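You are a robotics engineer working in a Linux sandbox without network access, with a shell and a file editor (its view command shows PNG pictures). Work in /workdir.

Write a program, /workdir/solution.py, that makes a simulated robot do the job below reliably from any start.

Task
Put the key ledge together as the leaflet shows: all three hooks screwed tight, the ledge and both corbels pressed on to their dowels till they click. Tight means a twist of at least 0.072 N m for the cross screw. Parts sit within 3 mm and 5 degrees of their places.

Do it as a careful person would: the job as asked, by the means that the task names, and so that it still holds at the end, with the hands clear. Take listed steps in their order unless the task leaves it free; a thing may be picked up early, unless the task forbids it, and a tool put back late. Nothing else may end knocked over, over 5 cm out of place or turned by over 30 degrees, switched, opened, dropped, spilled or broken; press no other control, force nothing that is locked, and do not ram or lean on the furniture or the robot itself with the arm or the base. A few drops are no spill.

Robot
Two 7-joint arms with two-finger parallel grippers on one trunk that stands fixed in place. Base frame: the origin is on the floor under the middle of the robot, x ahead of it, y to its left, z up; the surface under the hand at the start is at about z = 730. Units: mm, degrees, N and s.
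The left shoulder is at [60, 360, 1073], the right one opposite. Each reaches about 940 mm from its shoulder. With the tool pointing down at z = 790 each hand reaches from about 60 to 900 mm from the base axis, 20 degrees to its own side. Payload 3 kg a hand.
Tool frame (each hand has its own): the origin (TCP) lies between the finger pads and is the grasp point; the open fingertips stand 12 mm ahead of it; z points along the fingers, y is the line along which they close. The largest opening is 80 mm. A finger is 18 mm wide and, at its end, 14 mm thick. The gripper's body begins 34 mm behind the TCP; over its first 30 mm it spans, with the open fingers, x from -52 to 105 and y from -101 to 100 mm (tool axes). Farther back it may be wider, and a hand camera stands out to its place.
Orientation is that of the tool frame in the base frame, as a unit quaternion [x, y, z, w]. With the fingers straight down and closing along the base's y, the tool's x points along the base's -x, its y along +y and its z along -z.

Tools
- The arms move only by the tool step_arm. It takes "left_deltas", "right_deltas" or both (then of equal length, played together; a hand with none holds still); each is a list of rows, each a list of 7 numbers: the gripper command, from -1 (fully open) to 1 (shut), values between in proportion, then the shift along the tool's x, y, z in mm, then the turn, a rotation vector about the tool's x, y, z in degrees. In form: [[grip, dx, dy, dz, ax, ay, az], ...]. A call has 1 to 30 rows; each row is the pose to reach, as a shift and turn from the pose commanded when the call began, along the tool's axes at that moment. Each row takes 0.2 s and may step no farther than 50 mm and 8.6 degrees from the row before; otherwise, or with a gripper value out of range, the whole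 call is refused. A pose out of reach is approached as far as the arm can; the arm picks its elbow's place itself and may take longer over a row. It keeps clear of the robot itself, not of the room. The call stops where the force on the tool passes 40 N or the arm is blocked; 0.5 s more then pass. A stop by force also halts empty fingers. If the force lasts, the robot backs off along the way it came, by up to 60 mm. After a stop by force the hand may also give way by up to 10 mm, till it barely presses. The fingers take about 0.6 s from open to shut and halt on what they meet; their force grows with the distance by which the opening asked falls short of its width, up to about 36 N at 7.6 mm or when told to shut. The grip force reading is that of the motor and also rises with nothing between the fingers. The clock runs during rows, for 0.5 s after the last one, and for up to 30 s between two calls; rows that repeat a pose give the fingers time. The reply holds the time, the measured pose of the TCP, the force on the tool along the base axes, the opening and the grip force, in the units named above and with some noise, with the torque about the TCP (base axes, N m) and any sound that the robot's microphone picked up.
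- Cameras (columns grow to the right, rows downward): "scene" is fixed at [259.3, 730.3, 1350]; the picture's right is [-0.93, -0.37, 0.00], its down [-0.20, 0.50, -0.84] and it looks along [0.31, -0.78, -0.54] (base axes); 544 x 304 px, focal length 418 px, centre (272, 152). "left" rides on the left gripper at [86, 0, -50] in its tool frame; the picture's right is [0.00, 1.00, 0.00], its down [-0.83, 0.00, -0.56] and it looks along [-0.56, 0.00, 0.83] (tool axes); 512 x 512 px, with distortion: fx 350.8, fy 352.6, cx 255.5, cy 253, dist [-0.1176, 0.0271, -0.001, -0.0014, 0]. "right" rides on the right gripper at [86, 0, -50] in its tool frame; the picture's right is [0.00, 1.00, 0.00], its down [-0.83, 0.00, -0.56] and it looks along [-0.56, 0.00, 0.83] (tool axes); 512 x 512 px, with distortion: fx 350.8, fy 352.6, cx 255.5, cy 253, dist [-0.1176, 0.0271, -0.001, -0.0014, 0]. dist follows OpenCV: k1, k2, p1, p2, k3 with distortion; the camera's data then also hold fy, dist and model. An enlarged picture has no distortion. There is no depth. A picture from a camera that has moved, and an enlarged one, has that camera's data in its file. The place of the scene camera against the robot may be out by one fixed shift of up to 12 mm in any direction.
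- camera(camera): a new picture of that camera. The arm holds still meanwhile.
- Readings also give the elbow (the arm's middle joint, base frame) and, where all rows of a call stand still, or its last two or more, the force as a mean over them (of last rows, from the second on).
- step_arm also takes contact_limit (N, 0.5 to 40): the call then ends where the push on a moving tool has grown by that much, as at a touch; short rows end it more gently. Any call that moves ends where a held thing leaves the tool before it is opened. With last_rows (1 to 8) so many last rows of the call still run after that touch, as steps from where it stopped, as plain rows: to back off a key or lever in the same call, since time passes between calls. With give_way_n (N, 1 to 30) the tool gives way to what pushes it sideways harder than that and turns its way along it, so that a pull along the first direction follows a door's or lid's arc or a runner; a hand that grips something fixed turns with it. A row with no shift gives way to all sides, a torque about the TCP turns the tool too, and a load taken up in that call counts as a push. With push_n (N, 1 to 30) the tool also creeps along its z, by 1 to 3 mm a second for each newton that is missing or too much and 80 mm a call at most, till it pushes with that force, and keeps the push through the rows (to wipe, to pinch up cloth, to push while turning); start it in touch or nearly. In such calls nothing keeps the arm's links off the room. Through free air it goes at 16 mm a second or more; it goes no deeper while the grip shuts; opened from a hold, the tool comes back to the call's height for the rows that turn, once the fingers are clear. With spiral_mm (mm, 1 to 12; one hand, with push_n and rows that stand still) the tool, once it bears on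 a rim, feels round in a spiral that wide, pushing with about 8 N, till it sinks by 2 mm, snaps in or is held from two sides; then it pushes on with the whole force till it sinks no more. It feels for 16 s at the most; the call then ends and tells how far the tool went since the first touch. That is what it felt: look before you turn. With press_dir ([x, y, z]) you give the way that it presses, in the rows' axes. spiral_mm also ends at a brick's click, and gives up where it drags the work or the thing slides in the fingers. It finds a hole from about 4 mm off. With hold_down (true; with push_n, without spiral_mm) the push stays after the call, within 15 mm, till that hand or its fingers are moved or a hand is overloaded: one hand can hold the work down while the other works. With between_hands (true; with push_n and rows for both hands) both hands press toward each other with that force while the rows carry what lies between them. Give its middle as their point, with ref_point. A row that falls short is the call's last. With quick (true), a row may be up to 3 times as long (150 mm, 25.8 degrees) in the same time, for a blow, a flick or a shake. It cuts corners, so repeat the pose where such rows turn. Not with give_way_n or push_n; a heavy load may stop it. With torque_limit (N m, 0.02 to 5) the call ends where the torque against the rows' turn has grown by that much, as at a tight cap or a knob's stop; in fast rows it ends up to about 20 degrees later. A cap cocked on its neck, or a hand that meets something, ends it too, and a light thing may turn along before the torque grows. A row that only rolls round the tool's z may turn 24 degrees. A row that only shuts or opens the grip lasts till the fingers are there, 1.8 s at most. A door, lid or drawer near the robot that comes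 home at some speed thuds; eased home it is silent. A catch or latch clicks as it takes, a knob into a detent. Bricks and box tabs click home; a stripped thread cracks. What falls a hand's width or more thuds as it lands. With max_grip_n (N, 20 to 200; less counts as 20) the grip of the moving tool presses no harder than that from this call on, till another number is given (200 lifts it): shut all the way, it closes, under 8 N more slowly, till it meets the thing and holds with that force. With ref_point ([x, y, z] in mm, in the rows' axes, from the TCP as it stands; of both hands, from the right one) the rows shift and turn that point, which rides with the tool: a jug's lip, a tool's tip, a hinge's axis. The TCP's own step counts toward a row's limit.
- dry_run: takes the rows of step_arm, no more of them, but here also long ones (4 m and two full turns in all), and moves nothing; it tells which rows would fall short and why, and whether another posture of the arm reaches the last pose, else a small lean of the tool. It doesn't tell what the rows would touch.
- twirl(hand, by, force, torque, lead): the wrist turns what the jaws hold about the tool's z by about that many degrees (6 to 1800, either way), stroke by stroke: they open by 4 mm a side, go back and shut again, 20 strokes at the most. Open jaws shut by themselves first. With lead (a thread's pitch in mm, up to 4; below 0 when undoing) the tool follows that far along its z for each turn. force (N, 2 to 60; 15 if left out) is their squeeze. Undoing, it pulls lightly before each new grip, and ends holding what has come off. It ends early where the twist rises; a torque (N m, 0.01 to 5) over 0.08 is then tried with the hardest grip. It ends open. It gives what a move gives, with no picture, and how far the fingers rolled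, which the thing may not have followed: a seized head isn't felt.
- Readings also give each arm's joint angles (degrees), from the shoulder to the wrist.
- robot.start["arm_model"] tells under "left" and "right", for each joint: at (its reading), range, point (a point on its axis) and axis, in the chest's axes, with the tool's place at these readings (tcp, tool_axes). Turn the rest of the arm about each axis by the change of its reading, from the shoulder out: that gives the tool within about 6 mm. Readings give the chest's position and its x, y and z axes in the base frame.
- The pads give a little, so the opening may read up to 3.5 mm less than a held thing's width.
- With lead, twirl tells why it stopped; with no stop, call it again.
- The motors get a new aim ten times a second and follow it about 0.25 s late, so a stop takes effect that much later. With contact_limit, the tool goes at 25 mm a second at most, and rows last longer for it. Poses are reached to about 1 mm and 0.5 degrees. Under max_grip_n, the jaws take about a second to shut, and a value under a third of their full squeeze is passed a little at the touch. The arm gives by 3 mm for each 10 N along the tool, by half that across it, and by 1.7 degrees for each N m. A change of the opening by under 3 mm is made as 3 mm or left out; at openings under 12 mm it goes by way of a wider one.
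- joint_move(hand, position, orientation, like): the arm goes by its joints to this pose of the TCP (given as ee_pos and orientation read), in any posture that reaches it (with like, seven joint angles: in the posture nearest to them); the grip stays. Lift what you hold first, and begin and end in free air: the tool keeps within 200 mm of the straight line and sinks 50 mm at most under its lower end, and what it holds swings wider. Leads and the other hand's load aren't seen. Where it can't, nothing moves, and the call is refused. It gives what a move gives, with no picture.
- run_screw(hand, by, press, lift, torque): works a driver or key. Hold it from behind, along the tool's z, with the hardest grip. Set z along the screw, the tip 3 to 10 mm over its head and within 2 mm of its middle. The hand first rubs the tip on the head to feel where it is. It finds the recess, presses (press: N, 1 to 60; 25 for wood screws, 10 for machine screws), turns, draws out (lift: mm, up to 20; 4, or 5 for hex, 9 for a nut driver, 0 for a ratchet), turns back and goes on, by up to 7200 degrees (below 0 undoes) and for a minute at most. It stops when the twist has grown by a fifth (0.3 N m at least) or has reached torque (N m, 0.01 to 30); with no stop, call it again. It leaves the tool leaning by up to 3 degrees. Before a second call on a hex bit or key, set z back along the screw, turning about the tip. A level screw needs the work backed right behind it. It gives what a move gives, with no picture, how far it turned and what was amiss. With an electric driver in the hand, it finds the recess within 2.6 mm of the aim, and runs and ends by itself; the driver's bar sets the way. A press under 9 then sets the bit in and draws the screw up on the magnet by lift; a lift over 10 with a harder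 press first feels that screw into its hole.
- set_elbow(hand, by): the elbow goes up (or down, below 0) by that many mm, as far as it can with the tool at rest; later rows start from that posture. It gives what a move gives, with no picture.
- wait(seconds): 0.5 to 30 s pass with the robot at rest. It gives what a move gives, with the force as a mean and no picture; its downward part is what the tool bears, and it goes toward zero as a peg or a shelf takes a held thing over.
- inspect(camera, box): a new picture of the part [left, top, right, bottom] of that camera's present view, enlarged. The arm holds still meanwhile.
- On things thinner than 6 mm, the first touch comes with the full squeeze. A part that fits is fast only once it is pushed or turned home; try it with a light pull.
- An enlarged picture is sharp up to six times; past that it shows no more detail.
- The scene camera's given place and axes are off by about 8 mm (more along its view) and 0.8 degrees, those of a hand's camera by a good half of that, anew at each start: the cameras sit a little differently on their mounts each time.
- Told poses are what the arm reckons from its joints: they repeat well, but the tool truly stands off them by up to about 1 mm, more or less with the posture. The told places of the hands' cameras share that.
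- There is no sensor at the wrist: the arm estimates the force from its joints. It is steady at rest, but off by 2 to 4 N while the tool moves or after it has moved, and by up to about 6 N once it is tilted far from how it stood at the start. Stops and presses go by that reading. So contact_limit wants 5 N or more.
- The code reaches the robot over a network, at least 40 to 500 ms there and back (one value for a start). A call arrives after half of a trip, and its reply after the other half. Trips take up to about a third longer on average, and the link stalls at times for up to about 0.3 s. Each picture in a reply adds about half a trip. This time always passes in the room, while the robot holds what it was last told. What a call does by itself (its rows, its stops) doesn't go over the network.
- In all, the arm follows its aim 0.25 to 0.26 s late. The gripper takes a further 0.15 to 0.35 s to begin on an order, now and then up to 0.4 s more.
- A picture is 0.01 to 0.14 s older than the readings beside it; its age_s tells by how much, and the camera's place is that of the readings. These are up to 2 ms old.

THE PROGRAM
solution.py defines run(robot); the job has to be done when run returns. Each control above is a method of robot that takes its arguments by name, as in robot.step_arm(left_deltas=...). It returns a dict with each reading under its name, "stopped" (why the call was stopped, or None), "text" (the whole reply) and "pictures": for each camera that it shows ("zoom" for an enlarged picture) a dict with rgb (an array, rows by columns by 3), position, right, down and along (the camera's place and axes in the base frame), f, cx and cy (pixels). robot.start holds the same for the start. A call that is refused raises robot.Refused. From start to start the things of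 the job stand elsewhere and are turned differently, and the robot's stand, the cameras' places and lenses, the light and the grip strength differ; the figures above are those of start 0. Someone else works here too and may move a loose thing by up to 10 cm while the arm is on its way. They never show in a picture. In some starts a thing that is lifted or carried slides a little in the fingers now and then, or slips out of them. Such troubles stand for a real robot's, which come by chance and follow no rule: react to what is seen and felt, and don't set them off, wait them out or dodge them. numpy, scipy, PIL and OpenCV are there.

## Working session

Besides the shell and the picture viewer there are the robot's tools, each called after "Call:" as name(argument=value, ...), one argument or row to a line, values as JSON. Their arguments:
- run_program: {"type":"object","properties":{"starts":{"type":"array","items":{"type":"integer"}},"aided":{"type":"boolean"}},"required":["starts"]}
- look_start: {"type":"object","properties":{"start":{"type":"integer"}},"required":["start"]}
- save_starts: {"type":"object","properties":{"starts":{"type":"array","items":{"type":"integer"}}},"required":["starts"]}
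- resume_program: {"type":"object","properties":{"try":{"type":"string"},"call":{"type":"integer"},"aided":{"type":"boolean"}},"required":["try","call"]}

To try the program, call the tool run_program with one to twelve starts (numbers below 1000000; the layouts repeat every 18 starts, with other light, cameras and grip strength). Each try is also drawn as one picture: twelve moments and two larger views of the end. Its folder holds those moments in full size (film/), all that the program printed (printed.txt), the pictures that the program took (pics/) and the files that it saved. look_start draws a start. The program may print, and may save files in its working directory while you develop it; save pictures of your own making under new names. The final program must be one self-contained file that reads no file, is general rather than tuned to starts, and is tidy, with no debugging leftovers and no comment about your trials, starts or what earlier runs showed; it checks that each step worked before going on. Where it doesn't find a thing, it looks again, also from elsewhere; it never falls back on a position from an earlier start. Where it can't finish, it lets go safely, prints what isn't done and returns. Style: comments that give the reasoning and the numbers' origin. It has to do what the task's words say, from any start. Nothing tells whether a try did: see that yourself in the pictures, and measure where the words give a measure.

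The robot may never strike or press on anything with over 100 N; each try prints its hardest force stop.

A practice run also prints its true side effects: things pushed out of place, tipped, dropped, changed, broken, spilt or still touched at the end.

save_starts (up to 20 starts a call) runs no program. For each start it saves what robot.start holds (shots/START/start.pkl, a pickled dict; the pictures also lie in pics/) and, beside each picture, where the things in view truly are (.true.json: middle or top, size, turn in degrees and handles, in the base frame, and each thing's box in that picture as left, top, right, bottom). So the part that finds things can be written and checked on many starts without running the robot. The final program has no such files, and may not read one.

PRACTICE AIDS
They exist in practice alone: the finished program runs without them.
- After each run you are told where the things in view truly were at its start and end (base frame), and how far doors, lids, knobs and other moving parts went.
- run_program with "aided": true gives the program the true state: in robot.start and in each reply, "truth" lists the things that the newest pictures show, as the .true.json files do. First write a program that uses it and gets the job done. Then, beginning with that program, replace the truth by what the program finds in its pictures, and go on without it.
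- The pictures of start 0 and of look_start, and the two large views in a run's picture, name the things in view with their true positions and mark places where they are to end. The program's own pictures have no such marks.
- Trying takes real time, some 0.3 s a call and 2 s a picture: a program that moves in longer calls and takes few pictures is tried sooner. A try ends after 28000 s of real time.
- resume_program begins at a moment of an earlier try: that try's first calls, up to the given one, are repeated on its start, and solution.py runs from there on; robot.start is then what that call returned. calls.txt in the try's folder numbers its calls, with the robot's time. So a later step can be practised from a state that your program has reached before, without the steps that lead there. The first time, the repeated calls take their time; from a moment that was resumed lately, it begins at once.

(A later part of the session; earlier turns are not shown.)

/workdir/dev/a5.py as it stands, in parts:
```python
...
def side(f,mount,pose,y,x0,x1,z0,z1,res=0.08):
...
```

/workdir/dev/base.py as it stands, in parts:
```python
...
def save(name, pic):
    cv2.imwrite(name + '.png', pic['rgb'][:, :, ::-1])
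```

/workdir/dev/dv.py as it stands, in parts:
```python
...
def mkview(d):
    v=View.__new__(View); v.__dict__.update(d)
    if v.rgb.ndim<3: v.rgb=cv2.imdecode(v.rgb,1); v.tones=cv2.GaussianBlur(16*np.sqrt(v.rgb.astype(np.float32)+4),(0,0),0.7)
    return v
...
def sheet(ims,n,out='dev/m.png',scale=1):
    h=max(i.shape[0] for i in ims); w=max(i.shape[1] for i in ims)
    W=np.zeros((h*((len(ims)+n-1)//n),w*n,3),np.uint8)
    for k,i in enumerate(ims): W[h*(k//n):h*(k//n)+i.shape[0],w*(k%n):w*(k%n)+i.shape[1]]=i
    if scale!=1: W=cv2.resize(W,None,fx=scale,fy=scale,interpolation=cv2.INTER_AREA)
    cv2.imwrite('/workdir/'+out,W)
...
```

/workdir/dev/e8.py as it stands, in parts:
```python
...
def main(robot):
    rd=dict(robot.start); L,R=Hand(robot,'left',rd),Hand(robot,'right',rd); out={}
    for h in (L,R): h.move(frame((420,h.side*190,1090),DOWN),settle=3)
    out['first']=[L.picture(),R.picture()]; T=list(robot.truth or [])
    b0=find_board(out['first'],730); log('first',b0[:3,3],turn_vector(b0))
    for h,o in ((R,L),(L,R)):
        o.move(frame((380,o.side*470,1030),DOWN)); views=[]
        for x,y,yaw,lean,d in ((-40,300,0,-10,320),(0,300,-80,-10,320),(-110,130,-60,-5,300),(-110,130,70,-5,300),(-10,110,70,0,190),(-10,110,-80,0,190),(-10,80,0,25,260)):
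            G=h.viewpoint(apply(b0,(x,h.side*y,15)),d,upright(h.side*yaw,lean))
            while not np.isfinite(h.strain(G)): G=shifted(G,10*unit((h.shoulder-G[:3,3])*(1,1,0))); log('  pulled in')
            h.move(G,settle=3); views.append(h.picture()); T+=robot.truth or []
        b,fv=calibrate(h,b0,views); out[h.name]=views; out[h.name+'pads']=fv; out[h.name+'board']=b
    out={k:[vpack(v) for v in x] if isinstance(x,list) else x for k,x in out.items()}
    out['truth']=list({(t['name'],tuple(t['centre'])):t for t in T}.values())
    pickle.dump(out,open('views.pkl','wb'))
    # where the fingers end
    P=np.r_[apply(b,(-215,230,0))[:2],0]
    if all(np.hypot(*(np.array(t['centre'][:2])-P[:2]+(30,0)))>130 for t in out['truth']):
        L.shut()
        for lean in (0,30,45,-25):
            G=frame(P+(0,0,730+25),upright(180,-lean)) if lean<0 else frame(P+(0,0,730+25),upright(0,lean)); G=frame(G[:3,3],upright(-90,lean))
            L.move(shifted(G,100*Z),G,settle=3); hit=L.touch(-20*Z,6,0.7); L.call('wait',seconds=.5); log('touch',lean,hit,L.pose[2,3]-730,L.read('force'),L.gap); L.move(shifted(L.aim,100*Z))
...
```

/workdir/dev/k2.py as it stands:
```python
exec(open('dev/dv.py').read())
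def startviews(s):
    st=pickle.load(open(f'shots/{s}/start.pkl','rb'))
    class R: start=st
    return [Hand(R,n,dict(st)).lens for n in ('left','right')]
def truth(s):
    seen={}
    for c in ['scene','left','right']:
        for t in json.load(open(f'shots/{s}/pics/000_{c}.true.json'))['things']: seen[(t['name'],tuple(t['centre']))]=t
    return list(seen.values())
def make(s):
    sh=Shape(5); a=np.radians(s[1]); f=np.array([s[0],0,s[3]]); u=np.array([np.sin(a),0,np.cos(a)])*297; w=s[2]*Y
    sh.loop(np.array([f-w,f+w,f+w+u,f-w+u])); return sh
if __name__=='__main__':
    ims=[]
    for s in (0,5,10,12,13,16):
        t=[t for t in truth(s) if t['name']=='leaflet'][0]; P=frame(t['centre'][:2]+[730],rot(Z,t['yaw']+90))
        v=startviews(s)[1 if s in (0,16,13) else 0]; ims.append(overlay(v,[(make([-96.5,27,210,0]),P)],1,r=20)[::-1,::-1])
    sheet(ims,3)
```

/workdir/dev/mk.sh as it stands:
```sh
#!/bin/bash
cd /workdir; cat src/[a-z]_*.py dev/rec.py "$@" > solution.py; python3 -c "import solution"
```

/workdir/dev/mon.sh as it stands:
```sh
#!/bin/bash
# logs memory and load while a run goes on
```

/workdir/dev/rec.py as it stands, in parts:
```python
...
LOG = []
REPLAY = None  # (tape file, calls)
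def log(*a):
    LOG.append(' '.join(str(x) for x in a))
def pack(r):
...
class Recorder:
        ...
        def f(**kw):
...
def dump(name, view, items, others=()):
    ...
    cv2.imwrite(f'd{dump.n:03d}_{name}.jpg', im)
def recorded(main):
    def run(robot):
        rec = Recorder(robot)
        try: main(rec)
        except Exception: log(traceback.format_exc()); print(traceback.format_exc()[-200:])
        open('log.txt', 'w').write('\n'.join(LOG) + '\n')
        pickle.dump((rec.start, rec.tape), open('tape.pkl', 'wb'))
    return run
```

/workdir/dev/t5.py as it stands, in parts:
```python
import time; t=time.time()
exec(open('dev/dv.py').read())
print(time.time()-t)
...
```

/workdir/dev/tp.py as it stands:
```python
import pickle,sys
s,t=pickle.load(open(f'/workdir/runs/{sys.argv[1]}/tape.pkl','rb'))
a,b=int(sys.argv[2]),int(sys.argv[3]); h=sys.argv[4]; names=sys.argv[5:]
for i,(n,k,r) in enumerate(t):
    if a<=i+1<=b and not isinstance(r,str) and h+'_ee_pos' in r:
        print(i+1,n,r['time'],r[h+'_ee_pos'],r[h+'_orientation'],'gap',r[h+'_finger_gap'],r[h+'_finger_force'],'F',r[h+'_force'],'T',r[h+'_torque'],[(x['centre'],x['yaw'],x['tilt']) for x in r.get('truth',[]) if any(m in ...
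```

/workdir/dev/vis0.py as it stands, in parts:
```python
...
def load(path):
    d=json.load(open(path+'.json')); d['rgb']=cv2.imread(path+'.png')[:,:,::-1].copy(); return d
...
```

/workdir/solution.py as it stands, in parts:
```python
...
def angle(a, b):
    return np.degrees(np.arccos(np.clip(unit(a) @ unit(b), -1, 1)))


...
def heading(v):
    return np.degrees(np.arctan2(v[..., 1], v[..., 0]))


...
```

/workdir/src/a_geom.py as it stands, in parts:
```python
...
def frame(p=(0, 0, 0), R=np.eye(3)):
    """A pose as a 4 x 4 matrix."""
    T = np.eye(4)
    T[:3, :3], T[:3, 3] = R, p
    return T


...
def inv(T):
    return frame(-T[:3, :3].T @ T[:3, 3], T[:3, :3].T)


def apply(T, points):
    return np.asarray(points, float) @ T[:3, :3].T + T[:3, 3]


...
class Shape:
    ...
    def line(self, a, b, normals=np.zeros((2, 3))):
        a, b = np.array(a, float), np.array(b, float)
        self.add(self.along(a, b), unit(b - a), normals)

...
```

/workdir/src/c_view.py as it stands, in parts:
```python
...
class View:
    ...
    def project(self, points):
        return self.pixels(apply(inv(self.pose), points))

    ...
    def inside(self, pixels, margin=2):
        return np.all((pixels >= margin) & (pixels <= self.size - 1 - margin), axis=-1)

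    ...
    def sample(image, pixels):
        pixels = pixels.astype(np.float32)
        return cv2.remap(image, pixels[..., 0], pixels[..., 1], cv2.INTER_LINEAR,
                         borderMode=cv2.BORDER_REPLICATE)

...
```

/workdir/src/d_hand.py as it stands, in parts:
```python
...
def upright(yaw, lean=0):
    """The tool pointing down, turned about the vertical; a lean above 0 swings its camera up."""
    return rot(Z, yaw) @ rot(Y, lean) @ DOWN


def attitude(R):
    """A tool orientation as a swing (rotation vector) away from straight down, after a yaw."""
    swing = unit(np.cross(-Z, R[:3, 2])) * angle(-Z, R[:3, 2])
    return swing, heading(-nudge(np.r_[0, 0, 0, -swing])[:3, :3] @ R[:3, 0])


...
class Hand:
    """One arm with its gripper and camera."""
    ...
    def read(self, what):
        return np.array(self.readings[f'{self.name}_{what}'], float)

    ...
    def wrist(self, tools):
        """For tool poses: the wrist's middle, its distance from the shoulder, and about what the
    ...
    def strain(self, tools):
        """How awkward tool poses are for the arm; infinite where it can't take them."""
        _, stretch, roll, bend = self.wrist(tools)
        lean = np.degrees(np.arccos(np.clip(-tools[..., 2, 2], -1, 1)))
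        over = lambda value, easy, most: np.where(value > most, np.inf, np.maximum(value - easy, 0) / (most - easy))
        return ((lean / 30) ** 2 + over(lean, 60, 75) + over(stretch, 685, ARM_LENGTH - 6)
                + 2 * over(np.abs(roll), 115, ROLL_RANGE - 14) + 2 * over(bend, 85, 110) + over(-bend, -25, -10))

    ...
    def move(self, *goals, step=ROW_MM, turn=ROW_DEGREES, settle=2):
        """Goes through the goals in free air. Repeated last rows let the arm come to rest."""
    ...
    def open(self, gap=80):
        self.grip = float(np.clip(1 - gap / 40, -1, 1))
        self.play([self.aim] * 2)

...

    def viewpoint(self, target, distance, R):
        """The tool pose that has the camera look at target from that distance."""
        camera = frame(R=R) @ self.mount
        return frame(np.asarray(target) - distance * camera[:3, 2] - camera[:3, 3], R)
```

```bash
cd /workdir; rm -rf runs/021_*; pkill -f dev/mon.sh; cat > dev/k6.py <<'EOF'
__name__='x'
exec(open('dev/k2.py').read())
for s in (6,9,1):
    st=pickle.load(open(f'shots/{s}/start.pkl','rb'))
    class R: start=st
    t=[t for t in truth(s) if t['name']=='back board'][0]; b0=frame(t['centre'][:2]+[738])
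    for n in ('left','right'):
        h=Hand(R,n,dict(st)); print(s,n,h.shoulder)
        for x,y,yaw,lean,d in ((-40,300,0,-10,320),(0,300,-80,-10,320),(-110,130,-60,-5,300),(-110,130,70,-5,300),(-10,110,70,0,190),(-10,110,-80,0,190),(-10,80,0,25,260)):
            G=h.viewpoint(apply(b0,(x,h.side*y,15)),d,upright(h.side*yaw,lean)); print('  ',G[:3,3].round(),np.round(h.wrist(G)[1:]),np.round(h.strain(G),1))
EOF
timeout 60 python3 dev/k6.py
```

```text
6 left [  60.   360.1 1073. ]
   [475. 167. 948.] [345.  77.  40.] 0.1
   [623. 295. 948.] [475. -39.  55.] 0.1
   [485.  83. 943.] [410.  15.  49.] 0.0
   [501. -96. 943.] [561. 165.  62.] inf
   [628. -42. 860.] [608. 150.  57.] inf
   [632.  -3. 860.] [589.  -3.  56.] 0.0
   [650. -53. 928.] [715.  73.  85.] inf
6 right [  60.  -359.9 1073. ]
   [ 475. -434.  947.] [306.  32.  37.] 0.1
   [ 623. -561.  947.] [524. -64.  61.] 0.1
   [ 486. -350.  942.] [337. -20.  46.] 0.0
   [ 500. -169.  942.] [400. 144.  53.] 1.7
   [ 627. -223.  859.] [495. 129.  52.] 0.8
   [ 632. -264.  859.] [492. -26.  52.] 0.0
   [ 649. -214.  928.] [617.  56.  84.] 0.7
9 left [  59.8  360.  1072.9]
   [575. 216. 948.] [418.  64.  44.] 0.1
   [722. 345. 948.] [573. -42.  60.] 0.1
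   [584. 133. 943.] [474.   5.  53.] 0.0
   [601. -47. 943.] [600. 156.  63.] inf
   [728.   7. 860.] [668. 143.  59.] 1.6
   [731.  48. 860.] [652. -10.  59.] 0.0
   [750.  -4. 928.] [780.  68.  88.] inf
9 right [  59.8 -360.  1072.9]
   [ 576. -383.  948.] [399.  42.  43.] 0.1
   [ 723. -510.  948.] [600. -56.  63.] 0.1
   [ 586. -299.  943.] [437. -13.  52.] 0.0
   [ 601. -120.  943.] [511. 144.  59.] 1.7
   [ 728. -174.  860.] [605. 131.  57.] 0.9
   [ 732. -213.  860.] [600. -23.  57.] 0.0
   [ 751. -163.  927.] [727.  58.  88.] inf
1 left [  59.9  360.1 1073.1]
   [526. 367. 948.] [349.  44.  40.] 0.1
   [673. 494. 948.] [548. -56.  61.] 0.1
   [536. 283. 943.] [389. -11.  49.] 0.0
   [551. 104. 943.] [475. 148.  57.] 1.9
   [678. 158. 860.] [562. 133.  55.] 1.0
   [682. 197. 860.] [555. -20.  55.] 0.0
   [701. 147. 928.] [683.  59.  86.] 0.8
1 right [  59.9 -359.9 1073.1]
   [ 525. -233.  948.] [366.  64.  41.] 0.1
   [ 672. -361.  948.] [525. -45.  58.] 0.1
   [ 535. -149.  943.] [423.   5.  50.] 0.0
   [551.  31. 943.] [551. 158.  62.] inf
   [678. -23. 860.] [616. 144.  57.] 1.6
   [681. -64. 860.] [600. -10.  57.] 0.0
   [700. -13. 928.] [728.  68.  86.] inf
```

```bash
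cd /workdir; python3 - <<'EOF'
p='dev/rec.py'; s=open(p).read()
s=s.replace('''def log(*a):
    LOG.append(' '.join(str(x) for x in a))''','''LIMIT, CPU_LIMIT = 600, 400  # seconds of real and of processor time for a test
T0 = time.time()
def log(*a):
    with open('log.txt', 'a') as f: f.write(f'{time.time()-T0:5.0f} ' + ' '.join(str(x) for x in a) + '\\n')
class TimeUp(BaseException): pass
def time_up(*a): raise TimeUp()''')
a=s.index('def recorded(main):')
s=s[:a]+'''def recorded(main):
    def run(robot):
        import signal, threading
        guard = threading.Timer(LIMIT + 200, os._exit, [3]); guard.daemon = True; guard.start()
        try:
            signal.signal(signal.SIGALRM, time_up); signal.signal(signal.SIGPROF, time_up)
            signal.setitimer(signal.ITIMER_REAL, LIMIT); signal.setitimer(signal.ITIMER_PROF, CPU_LIMIT)
        except ValueError: log('no signals')
        rec = Recorder(robot)
        try: main(rec)
        except (Exception, TimeUp): log(traceback.format_exc()); print(traceback.format_exc()[-200:])
        signal.setitimer(signal.ITIMER_REAL, 0); signal.setitimer(signal.ITIMER_PROF, 0); guard.cancel()
        log('end; robot time', rec.t, 'cpu', round(time.process_time()))
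        pickle.dump((rec.start, rec.tape), open('tape.pkl', 'wb'))
    return run
'''
open(p,'w').write(s)
p='src/d_hand.py'; s=open(p).read()
a=s.index('    def viewpoint(self')
s=s[:a]+'''    def viewpoints(self, target, distance, yaw, lean):
        """Tool poses that have the camera look at target from that distance, the best first.
        The yaw wished for counts from the way that the arm points, positive to its inner side."""
        ahead = heading(target - self.shoulder)
        offers = []
        for turn, tip in product(range(-90, 91, 15), (-15, 0, 15, 30)):
            R = upright(ahead + self.side * (turn - yaw), lean + tip)
            camera = frame(R=R) @ self.mount
            tool = frame(target - distance * camera[:3, 2] - camera[:3, 3], R)
            offers.append((self.strain(tool) + (turn / 25) ** 2 + (tip / 15) ** 2, tool))
        return [tool for cost, tool in sorted(offers, key=lambda offer: offer[0]) if cost < np.inf]
'''
open(p,'w').write(s)
p='dev/e8.py'; s=open(p).read()
a=s.index('        for x,y,yaw,lean,d in'); b=s.index("            h.move(G,settle=3)")
s=s[:a]+'''        for x,y,yaw,lean,d in SURVEY:
            G=h.viewpoints(apply(b0,(x,h.side*y,15)),d,yaw,lean)[0]
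'''+s[b:]
s='SURVEY=((-40,300,0,-10,330),(0,300,80,-10,330),(-110,120,60,-5,320),(-110,120,-60,-5,320),(-10,110,-70,0,190),(-10,110,70,0,190),(-10,80,0,15,260))\n'+s
open(p,'w').write(s)
p='dev/k6.py'; s=open(p).read()
a=s.index('        for x,y,yaw,lean,d in')
s=s[:a]+'''        for x,y,yaw,lean,d in ((-40,300,0,-10,330),(0,300,80,-10,330),(-110,120,60,-5,320),(-110,120,-60,-5,320),(-10,110,-70,0,190),(-10,110,70,0,190),(-10,80,0,15,260)):
            G=h.viewpoints(apply(b0,(x,h.side*y,15)),d,yaw,lean)[0]; print('  ',G[:3,3].round(),np.round(h.wrist(G)[1:]),np.round(h.strain(G),1),np.round(attitude(G)[1]),round(angle(G[:3,2],-Z)))
'''
open(p,'w').write(s.replace('(6,9,1)','(6,9)'))
EOF
timeout 60 python3 dev/k6.py; dev/mk.sh dev/e8.py; grep -n "while" solution.py
```

```text
6 left [  60.   360.1 1073. ]
   [476. 213. 955.] [327.  45.  38.] 0.1 -20.0 10
   [665. 302. 955.] [529. -57.  61.] 0.1 -98.0 10
   [551.  98. 958.] [471. -30.  56.] 0.0 -98.0 5
   [431. -55. 958.] [471. 120.  56.] 0.3 22.0 5
   [618. -35. 860.] [596. 117.  57.] 0.1 36.0 0
   [640.  -3. 860.] [596. -27.  57.] 0.0 -104.0 0
   [623. -44. 928.] [666.  45.  77.] 0.3 -36.0 15
6 right [  60.  -359.9 1073. ]
   [ 469. -416.  954.] [298.  45.  36.] 0.1 -8.0 10
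   [ 605. -564.  954.] [505. -58.  60.] 0.1 73.0 10
   [ 502. -361.  958.] [361. -34.  50.] 0.0 73.0 5
   [ 439. -193.  958.] [328. 107.  46.] 0.0 -32.0 5
   [ 623. -225.  859.] [491. 117.  52.] 0.1 -59.0 0
   [ 633. -264.  859.] [493. -27.  52.] 0.0 81.0 0
   [ 620. -218.  927.] [551.  45.  73.] 0.3 14.0 15
9 left [  59.8  360.  1072.9]
   [571. 246. 955.] [407.  45.  44.] 0.1 -12.0 10
   [749. 354. 955.] [609. -54.  64.] 0.1 -92.0 10
   [633. 150. 958.] [524. -29.  58.] 0.0 -89.0 5
   [538. -21. 958.] [525. 119.  58.] 0.2 31.0 5
   [720.  12. 860.] [658. 117.  59.] 0.1 44.0 0
   [737.  48. 860.] [657. -27.  59.] 0.0 -96.0 0
   [681.  25. 918.] [620.  45.  61.] 0.0 -28.0 0
9 right [  59.8 -360.  1072.9]
   [ 569. -378.  955.] [394.  45.  43.] 0.1 -2.0 10
   [ 717. -516.  955.] [596. -55.  63.] 0.1 78.0 10
   [ 607. -311.  958.] [464. -30.  55.] 0.0 75.0 5
   [ 556. -125.  958.] [464. 120.  55.] 0.3 -45.0 5
   [ 724. -177.  860.] [601. 117.  57.] 0.1 -56.0 0
   [ 733. -213.  860.] [601. -27.  57.] 0.0 84.0 0
   [ 721. -167.  927.] [662.  45.  77.] 0.3 16.0 15
864:                while n < len(s.old) and s.old[n][0] in ('step_arm', 'dry_run'): log('replay: skipped', n + 1); s.tape.append(s.old[n]); n += 1
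```

Call:
run_program(
  starts=[0,2,3,5,6,8,9,10,12,14,15,17],
  aided=true,
)

```text
start 0: the program ran to its end; ended at 66 s after 44 calls; force stops 0; side effects: none; picture: runs/022_start0/film.png
truly, at the start (base frame, mm): key hook middle [478.0, 96.0, 757.0], turned -98.0 degrees; key hook middle [504.0, 221.0, 758.0], turned 64.0 degrees; key hook middle [499.0, 48.0, 758.0], turned 105.0 degrees; cross screw middle [594.0, 254.0, 749.0], turned -179.0 degrees; ledge middle [765.0, -33.0, 772.0], turned -90.0 degrees; cross screw middle [554.0, -62.0, 749.0], turned 174.0 degrees; corbel middle [701.0, 232.0, 765.0], turned -90.0 degrees; corbel middle [743.0, 293.0, 765.0], turned -65.0 degrees; cross screw middle [494.0, -161.0, 749.0], turned -174.0 degrees; cross screwdriver middle [640.0, -323.0, 753.0], turned 0.0 degrees; back board middle [645.0, -33.0, 753.0], turned -90.0 degrees; blue work board middle [640.0, -33.0, 741.0], turned -90.0 degrees; leaflet middle [927.0, -114.0, 863.0], turned -92.0 degrees
truly, at the end (base frame, mm): key hook middle [478.0, 96.0, 757.0], turned -98.0 degrees; key hook middle [504.0, 221.0, 758.0], turned 64.0 degrees; key hook middle [499.0, 48.0, 758.0], turned 105.0 degrees; cross screw middle [594.0, 254.0, 749.0], turned -179.0 degrees; ledge middle [765.0, -33.0, 772.0], turned -90.0 degrees; cross screw middle [554.0, -62.0, 749.0], turned 174.0 degrees; corbel middle [701.0, 232.0, 765.0], turned -90.0 degrees; corbel middle [743.0, 293.0, 765.0], turned -65.0 degrees; cross screw middle [494.0, -161.0, 749.0], turned -174.0 degrees; back board middle [645.0, -33.0, 753.0], turned -90.0 degrees; blue work board middle [640.0, -33.0, 741.0], turned -90.0 degrees; leaflet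 middle [927.0, -114.0, 863.0], turned -92.0 degrees; cross screwdriver middle [640.0, -323.0, 753.0], turned 0.0 degrees

start 2: the program ran to its end; ended at 65 s after 44 calls; force stops 0; side effects: none; picture: runs/022_start2/film.png
truly, at the start (base frame, mm): key hook middle [549.0, 317.0, 758.0], turned 172.0 degrees; key hook middle [692.0, 362.0, 758.0], turned -158.0 degrees; key hook middle [475.0, 63.0, 756.0], turned -41.0 degrees; cross screw middle [495.0, 207.0, 749.0], turned 96.0 degrees; ledge middle [765.0, 17.0, 772.0], turned -90.0 degrees; cross screw middle [528.0, 75.0, 749.0], turned -141.0 degrees; corbel middle [701.0, 282.0, 765.0], turned -90.0 degrees; corbel middle [617.0, 368.0, 763.0], turned -139.0 degrees; cross screw middle [494.0, -176.0, 749.0], turned 9.0 degrees; cross screwdriver middle [640.0, -273.0, 753.0], turned 0.0 degrees; back board middle [645.0, 17.0, 753.0], turned -90.0 degrees; blue work board middle [640.0, 17.0, 741.0], turned -90.0 degrees
truly, at the end (base frame, mm): key hook middle [549.0, 317.0, 758.0], turned 172.0 degrees; key hook middle [692.0, 362.0, 758.0], turned -158.0 degrees; key hook middle [475.0, 63.0, 756.0], turned -41.0 degrees; cross screw middle [495.0, 207.0, 749.0], turned 96.0 degrees; ledge middle [765.0, 17.0, 772.0], turned -90.0 degrees; cross screw middle [528.0, 75.0, 749.0], turned -141.0 degrees; corbel middle [701.0, 282.0, 765.0], turned -90.0 degrees; corbel middle [617.0, 368.0, 763.0], turned -139.0 degrees; cross screw middle [494.0, -176.0, 749.0], turned 9.0 degrees; back board middle [645.0, 17.0, 753.0], turned -90.0 degrees; blue work board middle [640.0, 17.0, 741.0], turned -90.0 degrees; leaflet middle [932.0, 105.0, 863.0], turned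 -91.0 degrees; cross screwdriver middle [640.0, -273.0, 753.0], turned 0.0 degrees

start 3: the program ran to its end; ended at 39 s after 25 calls; force stops 1, the hardest at 40 N; side effects: none; picture: runs/022_start3/film.png
truly, at the start (base frame, mm): key hook middle [575.0, 252.0, 758.0], turned -86.0 degrees; key hook middle [518.0, 55.0, 755.0], turned 80.0 degrees; key hook middle [529.0, 196.0, 758.0], turned -82.0 degrees; cross screw middle [555.0, 121.0, 749.0], turned -105.0 degrees; ledge middle [815.0, 67.0, 772.0], turned -90.0 degrees; cross screw middle [601.0, 91.0, 749.0], turned 81.0 degrees; corbel middle [651.0, 394.0, 765.0], turned -76.0 degrees; corbel middle [570.0, 372.0, 765.0], turned 18.0 degrees; cross screw middle [526.0, 109.0, 741.0], turned 18.0 degrees; back board middle [695.0, 67.0, 753.0], turned -90.0 degrees; blue work board middle [690.0, 67.0, 741.0], turned -90.0 degrees; cross screwdriver middle [690.0, -223.0, 753.0], turned 0.0 degrees
truly, at the end (base frame, mm): key hook middle [575.0, 252.0, 758.0], turned -86.0 degrees; key hook middle [518.0, 55.0, 755.0], turned 80.0 degrees; key hook middle [529.0, 196.0, 758.0], turned -82.0 degrees; cross screw middle [555.0, 121.0, 749.0], turned -105.0 degrees; ledge middle [815.0, 67.0, 772.0], turned -90.0 degrees; cross screw middle [601.0, 91.0, 749.0], turned 81.0 degrees; corbel middle [651.0, 394.0, 765.0], turned -76.0 degrees; corbel middle [570.0, 372.0, 765.0], turned 18.0 degrees; cross screw middle [526.0, 109.0, 741.0], turned 18.0 degrees
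ble: the right arm didn't get there (stopped in row 14 (right hand): the force on the tool passed its limit at 40 N (the readings are from after the stop); the commanded pose is now the measured one)

start 5: the program ran to its end; ended at 111 s after 61 calls; force stops 0; side effects: none; picture: runs/022_start5/film.png
truly, at the start (base frame, mm): key hook middle [657.0, 282.0, 750.0], turned -53.0 degrees; key hook middle [525.0, 42.0, 758.0], turned -93.0 degrees; key hook middle [478.0, -54.0, 758.0], turned 60.0 degrees; cross screw middle [551.0, 227.0, 749.0], turned 128.0 degrees; ledge middle [765.0, -83.0, 772.0], turned -90.0 degrees; cross screw middle [532.0, -52.0, 749.0], turned 36.0 degrees; corbel middle [750.0, 262.0, 765.0], turned -8.0 degrees; corbel middle [665.0, 233.0, 765.0], turned 86.0 degrees; cross screw middle [490.0, -175.0, 749.0], turned -53.0 degrees; back board middle [645.0, -83.0, 753.0], turned -90.0 degrees; blue work board middle [640.0, -83.0, 741.0], turned -90.0 degrees; cross screwdriver middle [640.0, -373.0, 753.0], turned 0.0 degrees; leaflet middle [924.0, -68.0, 863.0], turned -91.0 degrees
truly, at the end (base frame, mm): key hook middle [657.0, 282.0, 750.0], turned -53.0 degrees; key hook middle [525.0, 42.0, 758.0], turned -93.0 degrees; key hook middle [478.0, -54.0, 758.0], turned 60.0 degrees; cross screw middle [551.0, 227.0, 749.0], turned 128.0 degrees; ledge middle [765.0, -83.0, 772.0], turned -90.0 degrees; cross screw middle [532.0, -52.0, 749.0], turned 36.0 degrees; corbel middle [750.0, 262.0, 765.0], turned -8.0 degrees; corbel middle [665.0, 233.0, 765.0], turned 86.0 degrees; cross screw middle [490.0, -175.0, 749.0], turned -53.0 degrees; back board middle [645.0, -83.0, 753.0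], turned -90.0 degrees; blue work board middle [640.0, -83.0, 741.0], turned -90.0 degrees; cross screwdriver middle [640.0, -373.0, 753.0], turned 0.0 degrees

start 6: the program ran to its end; ended at 67 s after 44 calls; force stops 0; side effects: none; picture: runs/022_start6/film.png
truly, at the start (base frame, mm): key hook middle [481.0, -53.0, 758.0], turned 98.0 degrees; key hook middle [769.0, 145.0, 758.0], turned 129.0 degrees; key hook middle [481.0, -200.0, 758.0], turned 108.0 degrees; ledge middle [765.0, -133.0, 772.0], turned -90.0 degrees; cross screw middle [510.0, -307.0, 749.0], turned -97.0 degrees; corbel middle [618.0, 155.0, 765.0], turned -104.0 degrees; corbel middle [705.0, 236.0, 740.0], turned -64.0 degrees; cross screw middle [523.0, -117.0, 749.0], turned 70.0 degrees; cross screwdriver middle [640.0, -423.0, 753.0], turned 0.0 degrees; back board middle [645.0, -133.0, 753.0], turned -90.0 degrees; blue work board middle [640.0, -133.0, 741.0], turned -90.0 degrees
truly, at the end (base frame, mm): key hook middle [481.0, -53.0, 758.0], turned 98.0 degrees; key hook middle [769.0, 145.0, 758.0], turned 129.0 degrees; key hook middle [481.0, -200.0, 758.0], turned 108.0 degrees; ledge middle [765.0, -133.0, 772.0], turned -90.0 degrees; cross screw middle [510.0, -307.0, 749.0], turned -97.0 degrees; corbel middle [618.0, 155.0, 765.0], turned -104.0 degrees; cross screw middle [523.0, -117.0, 749.0], turned 70.0 degrees; back board middle [645.0, -133.0, 753.0], turned -90.0 degrees; blue work board middle [640.0, -133.0, 741.0], turned -90.0 degrees; leaflet middle [929.0, -175.0, 863.0], turned -88.0 degrees; cross screwdriver middle [640.0, -423.0, 753.0], turned 0.0 degrees

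start 8: the program ran to its end; ended at 112 s after 61 calls; force stops 0; side effects: none; picture: runs/022_start8/film.png
truly, at the start (base frame, mm): key hook middle [507.0, 94.0, 758.0], turned 54.0 degrees; key hook middle [554.0, -77.0, 758.0], turned 171.0 degrees; key hook middle [488.0, 24.0, 758.0], turned 146.0 degrees; cross screw middle [498.0, -25.0, 749.0], turned -54.0 degrees; ledge middle [765.0, -33.0, 772.0], turned -90.0 degrees; cross screw middle [550.0, -2.0, 749.0], turned 36.0 degrees; corbel middle [836.0, 213.0, 740.0], turned 142.0 degrees; corbel middle [694.0, 284.0, 765.0], turned 108.0 degrees; cross screw middle [477.0, -174.0, 741.0], turned 116.0 degrees; back board middle [645.0, -33.0, 753.0], turned -90.0 degrees; blue work board middle [640.0, -33.0, 741.0], turned -90.0 degrees; cross screwdriver middle [640.0, -323.0, 753.0], turned 0.0 degrees
truly, at the end (base frame, mm): key hook middle [507.0, 94.0, 758.0], turned 54.0 degrees; key hook middle [554.0, -77.0, 758.0], turned 171.0 degrees; key hook middle [488.0, 24.0, 758.0], turned 146.0 degrees; cross screw middle [498.0, -25.0, 749.0], turned -54.0 degrees; ledge middle [765.0, -33.0, 772.0], turned -90.0 degrees; cross screw middle [550.0, -2.0, 749.0], turned 36.0 degrees; corbel middle [836.0, 213.0, 740.0], turned 142.0 degrees; corbel middle [694.0, 284.0, 765.0], turned 108.0 degrees; cross screw middle [477.0, -174.0, 741.0], turned 116.0 degrees; back board middle [645.0, -33.0, 753.0], turned -90.0 degrees; blue work board middle [640.0, -33.0, 741.0], turned -90.0 degrees; cross screwdriver middle [640.0, -323.0, 753.0], turned 0.0 degrees

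start 9: the program ran to its end; ended at 67 s after 44 calls; force stops 0; side effects: none; picture: runs/022_start9/film.png
truly, at the start (base frame, mm): key hook middle [704.0, 228.0, 758.0], turned -70.0 degrees; key hook middle [603.0, -33.0, 758.0], turned -88.0 degrees; key hook middle [606.0, 216.0, 758.0], turned 131.0 degrees; cross screw middle [618.0, 9.0, 749.0], turned -37.0 degrees; ledge middle [865.0, -83.0, 772.0], turned -90.0 degrees; cross screw middle [614.0, -270.0, 749.0], turned 113.0 degrees; corbel middle [850.0, 218.0, 765.0], turned 177.0 degrees; corbel middle [730.0, 285.0, 757.0], turned 128.0 degrees; cross screw middle [643.0, -71.0, 749.0], turned -40.0 degrees; back board middle [745.0, -83.0, 753.0], turned -90.0 degrees; blue work board middle [740.0, -83.0, 741.0], turned -90.0 degrees; cross screwdriver middle [740.0, -373.0, 753.0], turned 0.0 degrees
truly, at the end (base frame, mm): key hook middle [704.0, 228.0, 758.0], turned -70.0 degrees; key hook middle [603.0, -33.0, 758.0], turned -88.0 degrees; key hook middle [606.0, 216.0, 758.0], turned 131.0 degrees; cross screw middle [618.0, 9.0, 749.0], turned -37.0 degrees; ledge middle [865.0, -83.0, 772.0], turned -90.0 degrees; cross screw middle [614.0, -270.0, 749.0], turned 113.0 degrees; corbel middle [850.0, 218.0, 765.0], turned 177.0 degrees; corbel middle [730.0, 285.0, 757.0], turned 128.0 degrees; cross screw middle [643.0, -71.0, 749.0], turned -40.0 degrees; back board middle [745.0, -83.0, 753.0], turned -90.0 degrees; blue work board middle [740.0, -83.0, 741.0], turned -90.0 degrees; leaflet middle [1029.0, -13.0, 863.0], turned -93.0 degrees; cross screwdriver middle [740.0, -373.0, 753.0], turned 0.0 degrees

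start 10: the program ran to its end; ended at 65 s after 44 calls; force stops 0; side effects: none; picture: runs/022_start10/film.png
truly, at the start (base frame, mm): key hook middle [500.0, 45.0, 758.0], turned -30.0 degrees; key hook middle [525.0, -8.0, 758.0], turned -93.0 degrees; key hook middle [502.0, 118.0, 758.0], turned 70.0 degrees; cross screw middle [482.0, -5.0, 741.0], turned 18.0 degrees; ledge middle [765.0, -133.0, 772.0], turned -90.0 degrees; corbel middle [552.0, 187.0, 765.0], turned 36.0 degrees; corbel middle [776.0, 131.0, 765.0], turned -36.0 degrees; cross screw middle [478.0, -37.0, 741.0], turned -50.0 degrees; cross screwdriver middle [640.0, -423.0, 753.0], turned 0.0 degrees; back board middle [645.0, -133.0, 753.0], turned -90.0 degrees; blue work board middle [640.0, -133.0, 741.0], turned -90.0 degrees; leaflet middle [926.0, -76.0, 863.0], turned -87.0 degrees
truly, at the end (base frame, mm): key hook middle [500.0, 45.0, 758.0], turned -30.0 degrees; key hook middle [525.0, -8.0, 758.0], turned -93.0 degrees; key hook middle [502.0, 118.0, 758.0], turned 70.0 degrees; cross screw middle [482.0, -5.0, 741.0], turned 18.0 degrees; ledge middle [765.0, -133.0, 772.0], turned -90.0 degrees; cross screw middle [473.0, -152.0, 733.0], turned -64.0 degrees; corbel middle [552.0, 187.0, 765.0], turned 36.0 degrees; corbel middle [776.0, 131.0, 765.0], turned -36.0 degrees; cross screw middle [478.0, -37.0, 741.0], turned -50.0 degrees; back board middle [645.0, -133.0, 753.0], turned -90.0 degrees; blue work board middle [640.0, -133.0, 741.0], turned -90.0 degrees; leaflet middle [926.0, -76.0, 863.0], turned -87.0 degrees; cross screwdriver middle [640.0, -423.0, 753.0], turned 0.0 degrees

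start 12: the program ran to its end; ended at 73 s after 44 calls; force stops 0; side effects: none; picture: runs/022_start12/film.png
truly, at the start (base frame, mm): key hook middle [497.0, 18.0, 758.0], turned 86.0 degrees; key hook middle [513.0, 106.0, 758.0], turned -165.0 degrees; key hook middle [770.0, 162.0, 758.0], turned 5.0 degrees; cross screw middle [481.0, -22.0, 741.0], turned 128.0 degrees; ledge middle [765.0, -133.0, 772.0], turned -90.0 degrees; cross screw middle [525.0, -73.0, 749.0], turned -73.0 degrees; corbel middle [671.0, 191.0, 765.0], turned -62.0 degrees; corbel middle [582.0, 174.0, 765.0], turned -32.0 degrees; cross screw middle [524.0, -104.0, 749.0], turned 137.0 degrees; back board middle [645.0, -133.0, 753.0], turned -90.0 degrees; blue work board middle [640.0, -133.0, 741.0], turned -90.0 degrees; cross screwdriver middle [640.0, -423.0, 753.0], turned 0.0 degrees; leaflet middle [919.0, -113.0, 863.0], turned -87.0 degrees
truly, at the end (base frame, mm): key hook middle [497.0, 18.0, 758.0], turned 86.0 degrees; key hook middle [513.0, 106.0, 758.0], turned -165.0 degrees; key hook middle [770.0, 162.0, 758.0], turned 5.0 degrees; cross screw middle [481.0, -22.0, 741.0], turned 128.0 degrees; ledge middle [765.0, -133.0, 772.0], turned -90.0 degrees; cross screw middle [525.0, -73.0, 749.0], turned -73.0 degrees; corbel middle [671.0, 191.0, 765.0], turned -62.0 degrees; corbel middle [582.0, 174.0, 765.0], turned -32.0 degrees; cross screw middle [524.0, -104.0, 749.0], turned 137.0 degrees; back board middle [645.0, -133.0, 753.0], turned -90.0 degrees; blue work board middle [640.0, -133.0, 741.0], turned -90.0 degrees; leaflet middle [919.0, -113.0, 863.0], turned -87.0 degrees; cross screwdriver middle [640.0,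 -423.0, 753.0], turned 0.0 degrees

start 14: the program ran to its end; ended at 67 s after 44 calls; force stops 0; side effects: none; picture: runs/022_start14/film.png
truly, at the start (base frame, mm): key hook middle [531.0, 44.0, 758.0], turned -79.0 degrees; key hook middle [603.0, 316.0, 758.0], turned -50.0 degrees; key hook middle [491.0, 193.0, 738.0], turned -15.0 degrees; cross screw middle [601.0, 42.0, 749.0], turned -73.0 degrees; ledge middle [815.0, 17.0, 772.0], turned -90.0 degrees; cross screw middle [560.0, 185.0, 749.0], turned 75.0 degrees; corbel middle [700.0, 346.0, 765.0], turned 113.0 degrees; corbel middle [778.0, 351.0, 765.0], turned -48.0 degrees; cross screw middle [525.0, -173.0, 741.0], turned -100.0 degrees; cross screwdriver middle [690.0, -273.0, 753.0], turned 0.0 degrees; back board middle [695.0, 17.0, 753.0], turned -90.0 degrees; blue work board middle [690.0, 17.0, 741.0], turned -90.0 degrees
truly, at the end (base frame, mm): key hook middle [531.0, 44.0, 758.0], turned -79.0 degrees; key hook middle [603.0, 316.0, 758.0], turned -50.0 degrees; key hook middle [491.0, 193.0, 738.0], turned -15.0 degrees; cross screw middle [601.0, 42.0, 749.0], turned -73.0 degrees; ledge middle [815.0, 17.0, 772.0], turned -90.0 degrees; cross screw middle [560.0, 185.0, 749.0], turned 75.0 degrees; corbel middle [700.0, 346.0, 765.0], turned 113.0 degrees; corbel middle [778.0, 351.0, 765.0], turned -48.0 degrees; cross screw middle [525.0, -173.0, 741.0], turned -100.0 degrees; back board middle [695.0, 17.0, 753.0], turned -90.0 degrees; blue work board middle [690.0, 17.0, 741.0], turned -90.0 degrees; leaflet middle [974.0, 34.0, 863.0], turned -90.0 degrees; cross screwdriver middle [690.0, -273.0, 753.0], turned 0.0 degrees

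start 15: the program ran to its end; ended at 67 s after 44 calls; force stops 0; side effects: none; picture: runs/022_start15/film.png
truly, at the start (base frame, mm): key hook middle [793.0, 365.0, 757.0], turned -145.0 degrees; key hook middle [519.0, -118.0, 755.0], turned 119.0 degrees; key hook middle [530.0, 22.0, 758.0], turned 104.0 degrees; cross screw middle [568.0, 103.0, 749.0], turned -49.0 degrees; ledge middle [815.0, 17.0, 772.0], turned -90.0 degrees; cross screw middle [600.0, 48.0, 749.0], turned -111.0 degrees; corbel middle [524.0, 275.0, 763.0], turned 127.0 degrees; corbel middle [624.0, 342.0, 765.0], turned 77.0 degrees; cross screw middle [553.0, 165.0, 749.0], turned 43.0 degrees; back board middle [695.0, 17.0, 753.0], turned -90.0 degrees; blue work board middle [690.0, 17.0, 741.0], turned -90.0 degrees; cross screwdriver middle [690.0, -273.0, 753.0], turned 0.0 degrees
truly, at the end (base frame, mm): key hook middle [793.0, 365.0, 757.0], turned -145.0 degrees; key hook middle [519.0, -118.0, 755.0], turned 119.0 degrees; key hook middle [530.0, 22.0, 758.0], turned 104.0 degrees; cross screw middle [568.0, 103.0, 749.0], turned -49.0 degrees; ledge middle [815.0, 17.0, 772.0], turned -90.0 degrees; cross screw middle [600.0, 48.0, 749.0], turned -111.0 degrees; corbel middle [524.0, 275.0, 763.0], turned 127.0 degrees; corbel middle [624.0, 342.0, 765.0], turned 77.0 degrees; cross screw middle [553.0, 165.0, 749.0], turned 43.0 degrees; back board middle [695.0, 17.0, 753.0], turned -90.0 degrees; blue work board middle [690.0, 17.0, 741.0], turned -90.0 degrees; leaflet middle [969.0, 82.0, 863.0], turned -90.0 degrees; cross screwdriver middle [690.0, -273.0, 753.0], turned 0.0 degrees

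start 17: the program ran to its end; ended at 79 s after 44 calls; force stops 0; side effects: none; picture: runs/022_start17/film.png
truly, at the start (base frame, mm): key hook middle [494.0, 123.0, 738.0], turned 176.0 degrees; key hook middle [594.0, 69.0, 758.0], turned 87.0 degrees; key hook middle [820.0, 275.0, 758.0], turned -23.0 degrees; cross screw middle [536.0, -165.0, 749.0], turned -1.0 degrees; ledge middle [815.0, 17.0, 772.0], turned -90.0 degrees; cross screw middle [538.0, -64.0, 749.0], turned -11.0 degrees; corbel middle [686.0, 328.0, 765.0], turned -89.0 degrees; corbel middle [539.0, 283.0, 765.0], turned 142.0 degrees; cross screw middle [612.0, -1.0, 749.0], turned -43.0 degrees; cross screwdriver middle [690.0, -273.0, 753.0], turned 0.0 degrees; back board middle [695.0, 17.0, 753.0], turned -90.0 degrees; blue work board middle [690.0, 17.0, 741.0], turned -90.0 degrees
truly, at the end (base frame, mm): key hook middle [494.0, 123.0, 738.0], turned 176.0 degrees; key hook middle [594.0, 69.0, 758.0], turned 87.0 degrees; key hook middle [820.0, 275.0, 758.0], turned -23.0 degrees; cross screw middle [536.0, -165.0, 749.0], turned -1.0 degrees; ledge middle [815.0, 17.0, 772.0], turned -90.0 degrees; cross screw middle [538.0, -64.0, 749.0], turned -11.0 degrees; corbel middle [686.0, 328.0, 765.0], turned -89.0 degrees; corbel middle [539.0, 283.0, 765.0], turned 142.0 degrees; cross screw middle [612.0, -1.0, 749.0], turned -43.0 degrees; back board middle [695.0, 17.0, 753.0], turned -90.0 degrees; blue work board middle [690.0, 17.0, 741.0], turned -90.0 degrees; leaflet middle [988.0, -17.0, 863.0], turned -90.0 degrees; cross screwdriver middle [690.0, -273.0, 753.0], turned 0.0 degrees
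```

```bash
cd /workdir; ls runs | tail -12 | tr '\n' ' '; for d in runs/02*; do echo "== $d"; grep -v "BA\|joint" $d/log.txt | cut -c1-200; done
```

```text
022_start0 022_start10 022_start12 022_start14 022_start15 022_start17 022_start2 022_start3 022_start5 022_start6 022_start8 022_start9 == runs/022_start0
    5 first [640.88 -35.76 738.  ] [ 0.    0.   -0.43]
   40  board [645.9  -34.66 738.54] [ 0.    0.   -0.37] mount [ 78.13   0.16 -48.85]
   77  board [644.63 -33.49 738.13] [0.   0.   0.01] mount [ 78.16  -2.5  -41.9 ]
   77 end; robot time 65.6 cpu 2
== runs/022_start10
    5 first [ 644.5  -128.63  738.  ] [0.  0.  0.4]
   36  board [ 644.4  -132.65  738.94] [0.   0.   0.02] mount [ 82.69  -1.1  -42.28]
   65  board [ 644.98 -132.98  739.06] [0.   0.   0.05] mount [ 89.32   0.46 -60.39]
   65 end; robot time 64.5 cpu 2
== runs/022_start12
    6 first [ 639.   -135.83  738.  ] [0.   0.   0.83]
   44  board [ 645.15 -132.5   738.84] [0.   0.   0.02] mount [ 84.8    1.21 -46.97]
   77  board [ 644.86 -132.91  737.93] [0.   0.   0.02] mount [ 80.26   1.39 -48.79]
   77 end; robot time 72.6 cpu 2
== runs/022_start14
    6 first [691.  13. 738.] [ 0.  0. -0.]
   40  board [695.66  16.62 738.24] [ 0.    0.   -0.01] mount [ 86.68   1.2  -58.78]
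   76  board [694.95  16.89 738.73] [0.   0.   0.03] mount [ 81.04   0.3  -48.49]
   77 end; robot time 66.4 cpu 2
== runs/022_start15
    5 first [693.  21. 738.] [0. 0. 0.]
   43  board [695.09  17.36 738.85] [0.   0.   0.03] mount [ 91.3    0.24 -60.21]
   74  board [694.98  16.98 738.48] [0.   0.   0.02] mount [ 85.24  -3.8  -49.45]
   74 end; robot time 67.1 cpu 2
== runs/022_start17
    6 first [693.  19. 738.] [0. 0. 0.]
   40  board [694.21  17.72 737.6 ] [0.   0.   0.05] mount [ 84.27   0.45 -47.84]
   68  board [694.82  17.2  738.32] [0.   0.   0.05] mount [ 87.21   3.5  -58.19]
   68 end; robot time 77.8 cpu 2
== runs/022_start2
    5 first [642.51  14.76 738.  ] [ 0.    0.   -0.81]
   40  board [644.86  17.52 738.18] [0.   0.   0.02] mount [ 81.26   2.93 -51.67]
   76  board [644.83  17.39 738.48] [0.   0.   0.08] mount [ 91.81  -0.72 -57.15]
   76 end; robot time 64.9 cpu 2
== runs/022_start3
    6 first [693.  67. 738.] [0. 0. 2.]
   36  board [695.61  66.35 738.8 ] [ 0.    0.   -0.06] mount [ 77.33  -3.38 -36.98]
   38   [25 step_arm t=39.4] stops so far: 1, the hardest at 40 N | stopped in row 14 (right hand): the force on the tool passed its limit at 40 N (the readings are from after the stop); the commanded
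   38 Traceback (most recent call last):
  File "solution.py", line 899, in run
    try: main(rec)
         ~~~~^^^^^
  File "solution.py", line 927, in main
    o.move(frame((380,o.side*470,1030),DOWN)); views=[]
    ~~~~~~^^^^^^^^^^^^^^^^^^^^^^^^^^^^^^^^^^^
  File "solution.py", line 657, in move
    raise Trouble(f"the {self.name} arm didn't get there ({reply['stopped'] or 'out of reach'})")
<run_path>.Trouble: the right arm didn't get there (stopped in row 14 (right hand): the force on the tool passed its limit at 40 N (the readings are from after the stop); the commanded pose is now the

   38 end; robot time 39.4 cpu 1
== runs/022_start5
    5 first [637.69 -84.58 738.  ] [0.   0.   0.32]
   37  board [645.16 -82.83 738.5 ] [ 0.    0.   -0.01] mount [ 80.55   3.67 -53.43]
   64  board [645.5  -82.49 738.72] [0.   0.   0.11] mount [ 85.59   4.72 -53.49]
   70   [47 step_arm t=78.6] stopped in row 22 (left hand): the force on the tool changed by as much as was asked
   71 touch 0 True 12.399999999999977 [-1.3 -0.2  0. ] 0.0
   75   [51 step_arm t=88.2] stopped in row 18 (left hand): the force on the tool changed by as much as was asked
   76 touch 30 True 15.200000000000045 [ 0.9 -0.5  0.2] 0.0
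   80   [55 step_arm t=97.3] stopped in row 17 (left hand): the force on the tool changed by as much as was asked
   81 touch 45 True 14.899999999999977 [ 0.8 -0.6  0. ] 0.0
   85   [59 step_arm t=108.0] stopped in row 18 (left hand): the force on the tool changed by as much as was asked
   86 touch -25 True 15.0 [-2.4  0.5  0.6] 0.0
   86 end; robot time 110.7 cpu 2
== runs/022_start6
    6 first [ 643. -139.  738.] [ 0.  0. -0.]
   42  board [ 644.47 -133.96  737.72] [ 0.    0.   -0.13] mount [ 88.17   2.74 -51.88]
   73  board [ 644.52 -133.96  738.84] [ 0.    0.   -0.01] mount [ 81.28   2.46 -47.86]
   73 end; robot time 66.7 cpu 2
== runs/022_start8
    5 first [647. -36. 738.] [ 0.  0. -0.]
   39  board [644.85 -32.67 738.67] [ 0.    0.   -0.04] mount [ 90.24   0.48 -61.44]
   75  board [644.23 -32.83 737.74] [0.   0.   0.07] mount [ 93.92  -0.27 -56.65]
   84   [47 step_arm t=78.8] stopped in row 23 (left hand): the force on the tool changed by as much as was asked
   85 touch 0 True 12.100000000000023 [ 0.8 -0.3  1.2] 0.0
   92   [51 step_arm t=88.4] stopped in row 17 (left hand): the force on the tool changed by as much as was asked
   93 touch 30 True 14.799999999999955 [-0.2 -1.2  0.4] 0.0
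   99   [55 step_arm t=98.0] stopped in row 19 (left hand): the force on the tool changed by as much as was asked
  100 touch 45 True 14.700000000000045 [-0.2 -1.   0.3] 0.0
  108   [59 step_arm t=108.8] stopped in row 19 (left hand): the force on the tool changed by as much as was asked
  109 touch -25 True 14.799999999999955 [1.  1.1 1.3] 0.0
  110 end; robot time 111.5 cpu 2
== runs/022_start9
    5 first [745. -82. 738.] [ 0.  0. -0.]
   42  board [745.24 -83.12 737.96] [ 0.    0.   -0.06] mount [ 88.47   1.59 -49.73]
   74  board [745.24 -82.66 738.5 ] [0.   0.   0.08] mount [ 85.58  -4.43 -47.55]
   74 end; robot time 67.1 cpu 2
```

```bash
cd /workdir; python3 dev/tp.py 022_start3 23 25 right none; python3 - <<'EOF'
import pickle
s,t=pickle.load(open('/workdir/runs/022_start3/tape.pkl','rb')); r=t[-1][2]; print(r['right_joint angles'],r['right_elbow'])
from PIL import Image
i=Image.open('/workdir/runs/022_start3/film.png'); print(i.size); i.resize((i.width*2//3,i.height*2//3)).save('/workdir/dev/m.png')
EOF
```

```text
25 step_arm 39.4 [391.1, -449.9, 1025.0] [-0.012, 1.0, 0.002, -0.001] gap 70.0 0.0 F [-0.4, -0.1, 0.7] T [0.12, -0.09, 0.09] []
[-3.4, -34.6, -12.0, 158.2, -7.9, 56.1, -10.2] [-54.0, -369.8, 1379.1]
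(1280, 1000)
```

View /workdir/dev/m.png

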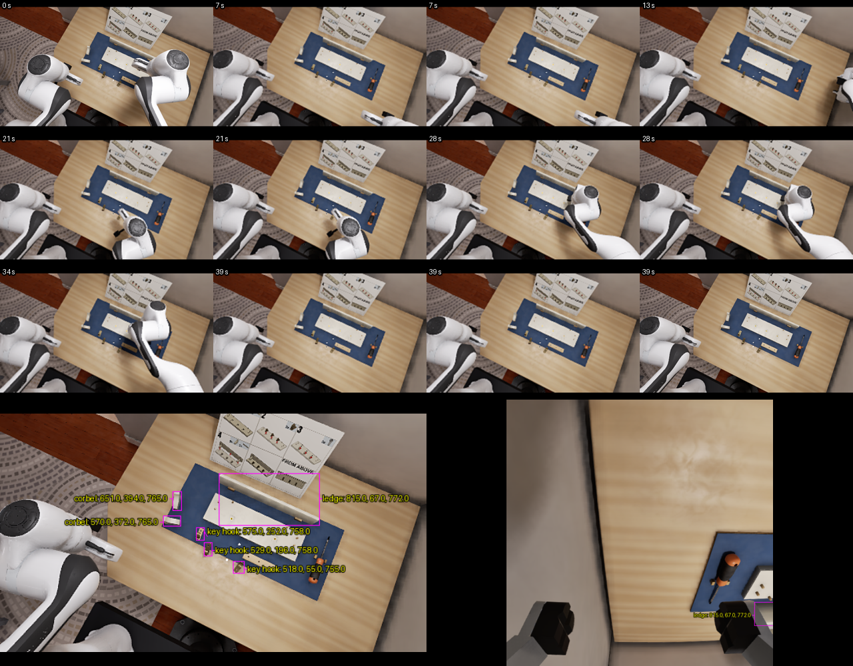

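```bash
cd /workdir; cat >> dev/dv.py <<'EOF'
def load(run):
    d=pickle.load(open(f'/workdir/runs/{run}/views.pkl','rb'))
    return {k:[mkview(v) for v in x] if isinstance(x,list) and k!='truth' else x for k,x in d.items()}
EOF
cat > dev/k7.py <<'EOF'
exec(open('dev/dv.py').read())
ims=[]
for s in (0,9,15,10):
    d=load(f'022_start{s}'); B=d['leftboard']
    g=np.stack(np.broadcast_arrays(*np.mgrid[500:-450:-2.5,800:-800:-2.5],-8),-1); w=apply(B,g)
    im=np.zeros(g.shape,np.uint8)
    for v in d['first']+[d['left'][0],d['right'][0]]:
        px=v.project(w); m=v.inside(px)&(apply(inv(v.pose),w)[...,2]>50)&(np.linalg.norm(apply(inv(v.pose),w)[...,:2],axis=-1)<1.3*apply(inv(v.pose),w)[...,2]); im[m]=v.sample(v.rgb,px)[m][:,::-1]
    for y in range(-700,800,100): cv2.line(im,(int((800-y)/2.5),0),(int((800-y)/2.5),8),(0,255,0)); cv2.putText(im,str(y//100),(int((800-y)/2.5)-6,20),0,.4,(0,255,0))
    for x in range(-400,500,100): cv2.putText(im,'-'+str(x//100),(0,int((500-x)/2.5)+4),0,.4,(0,255,0))
    ims.append(im)
sheet(ims,2)
EOF
timeout 100 python3 dev/k7.py
```

```text
(no output)
```

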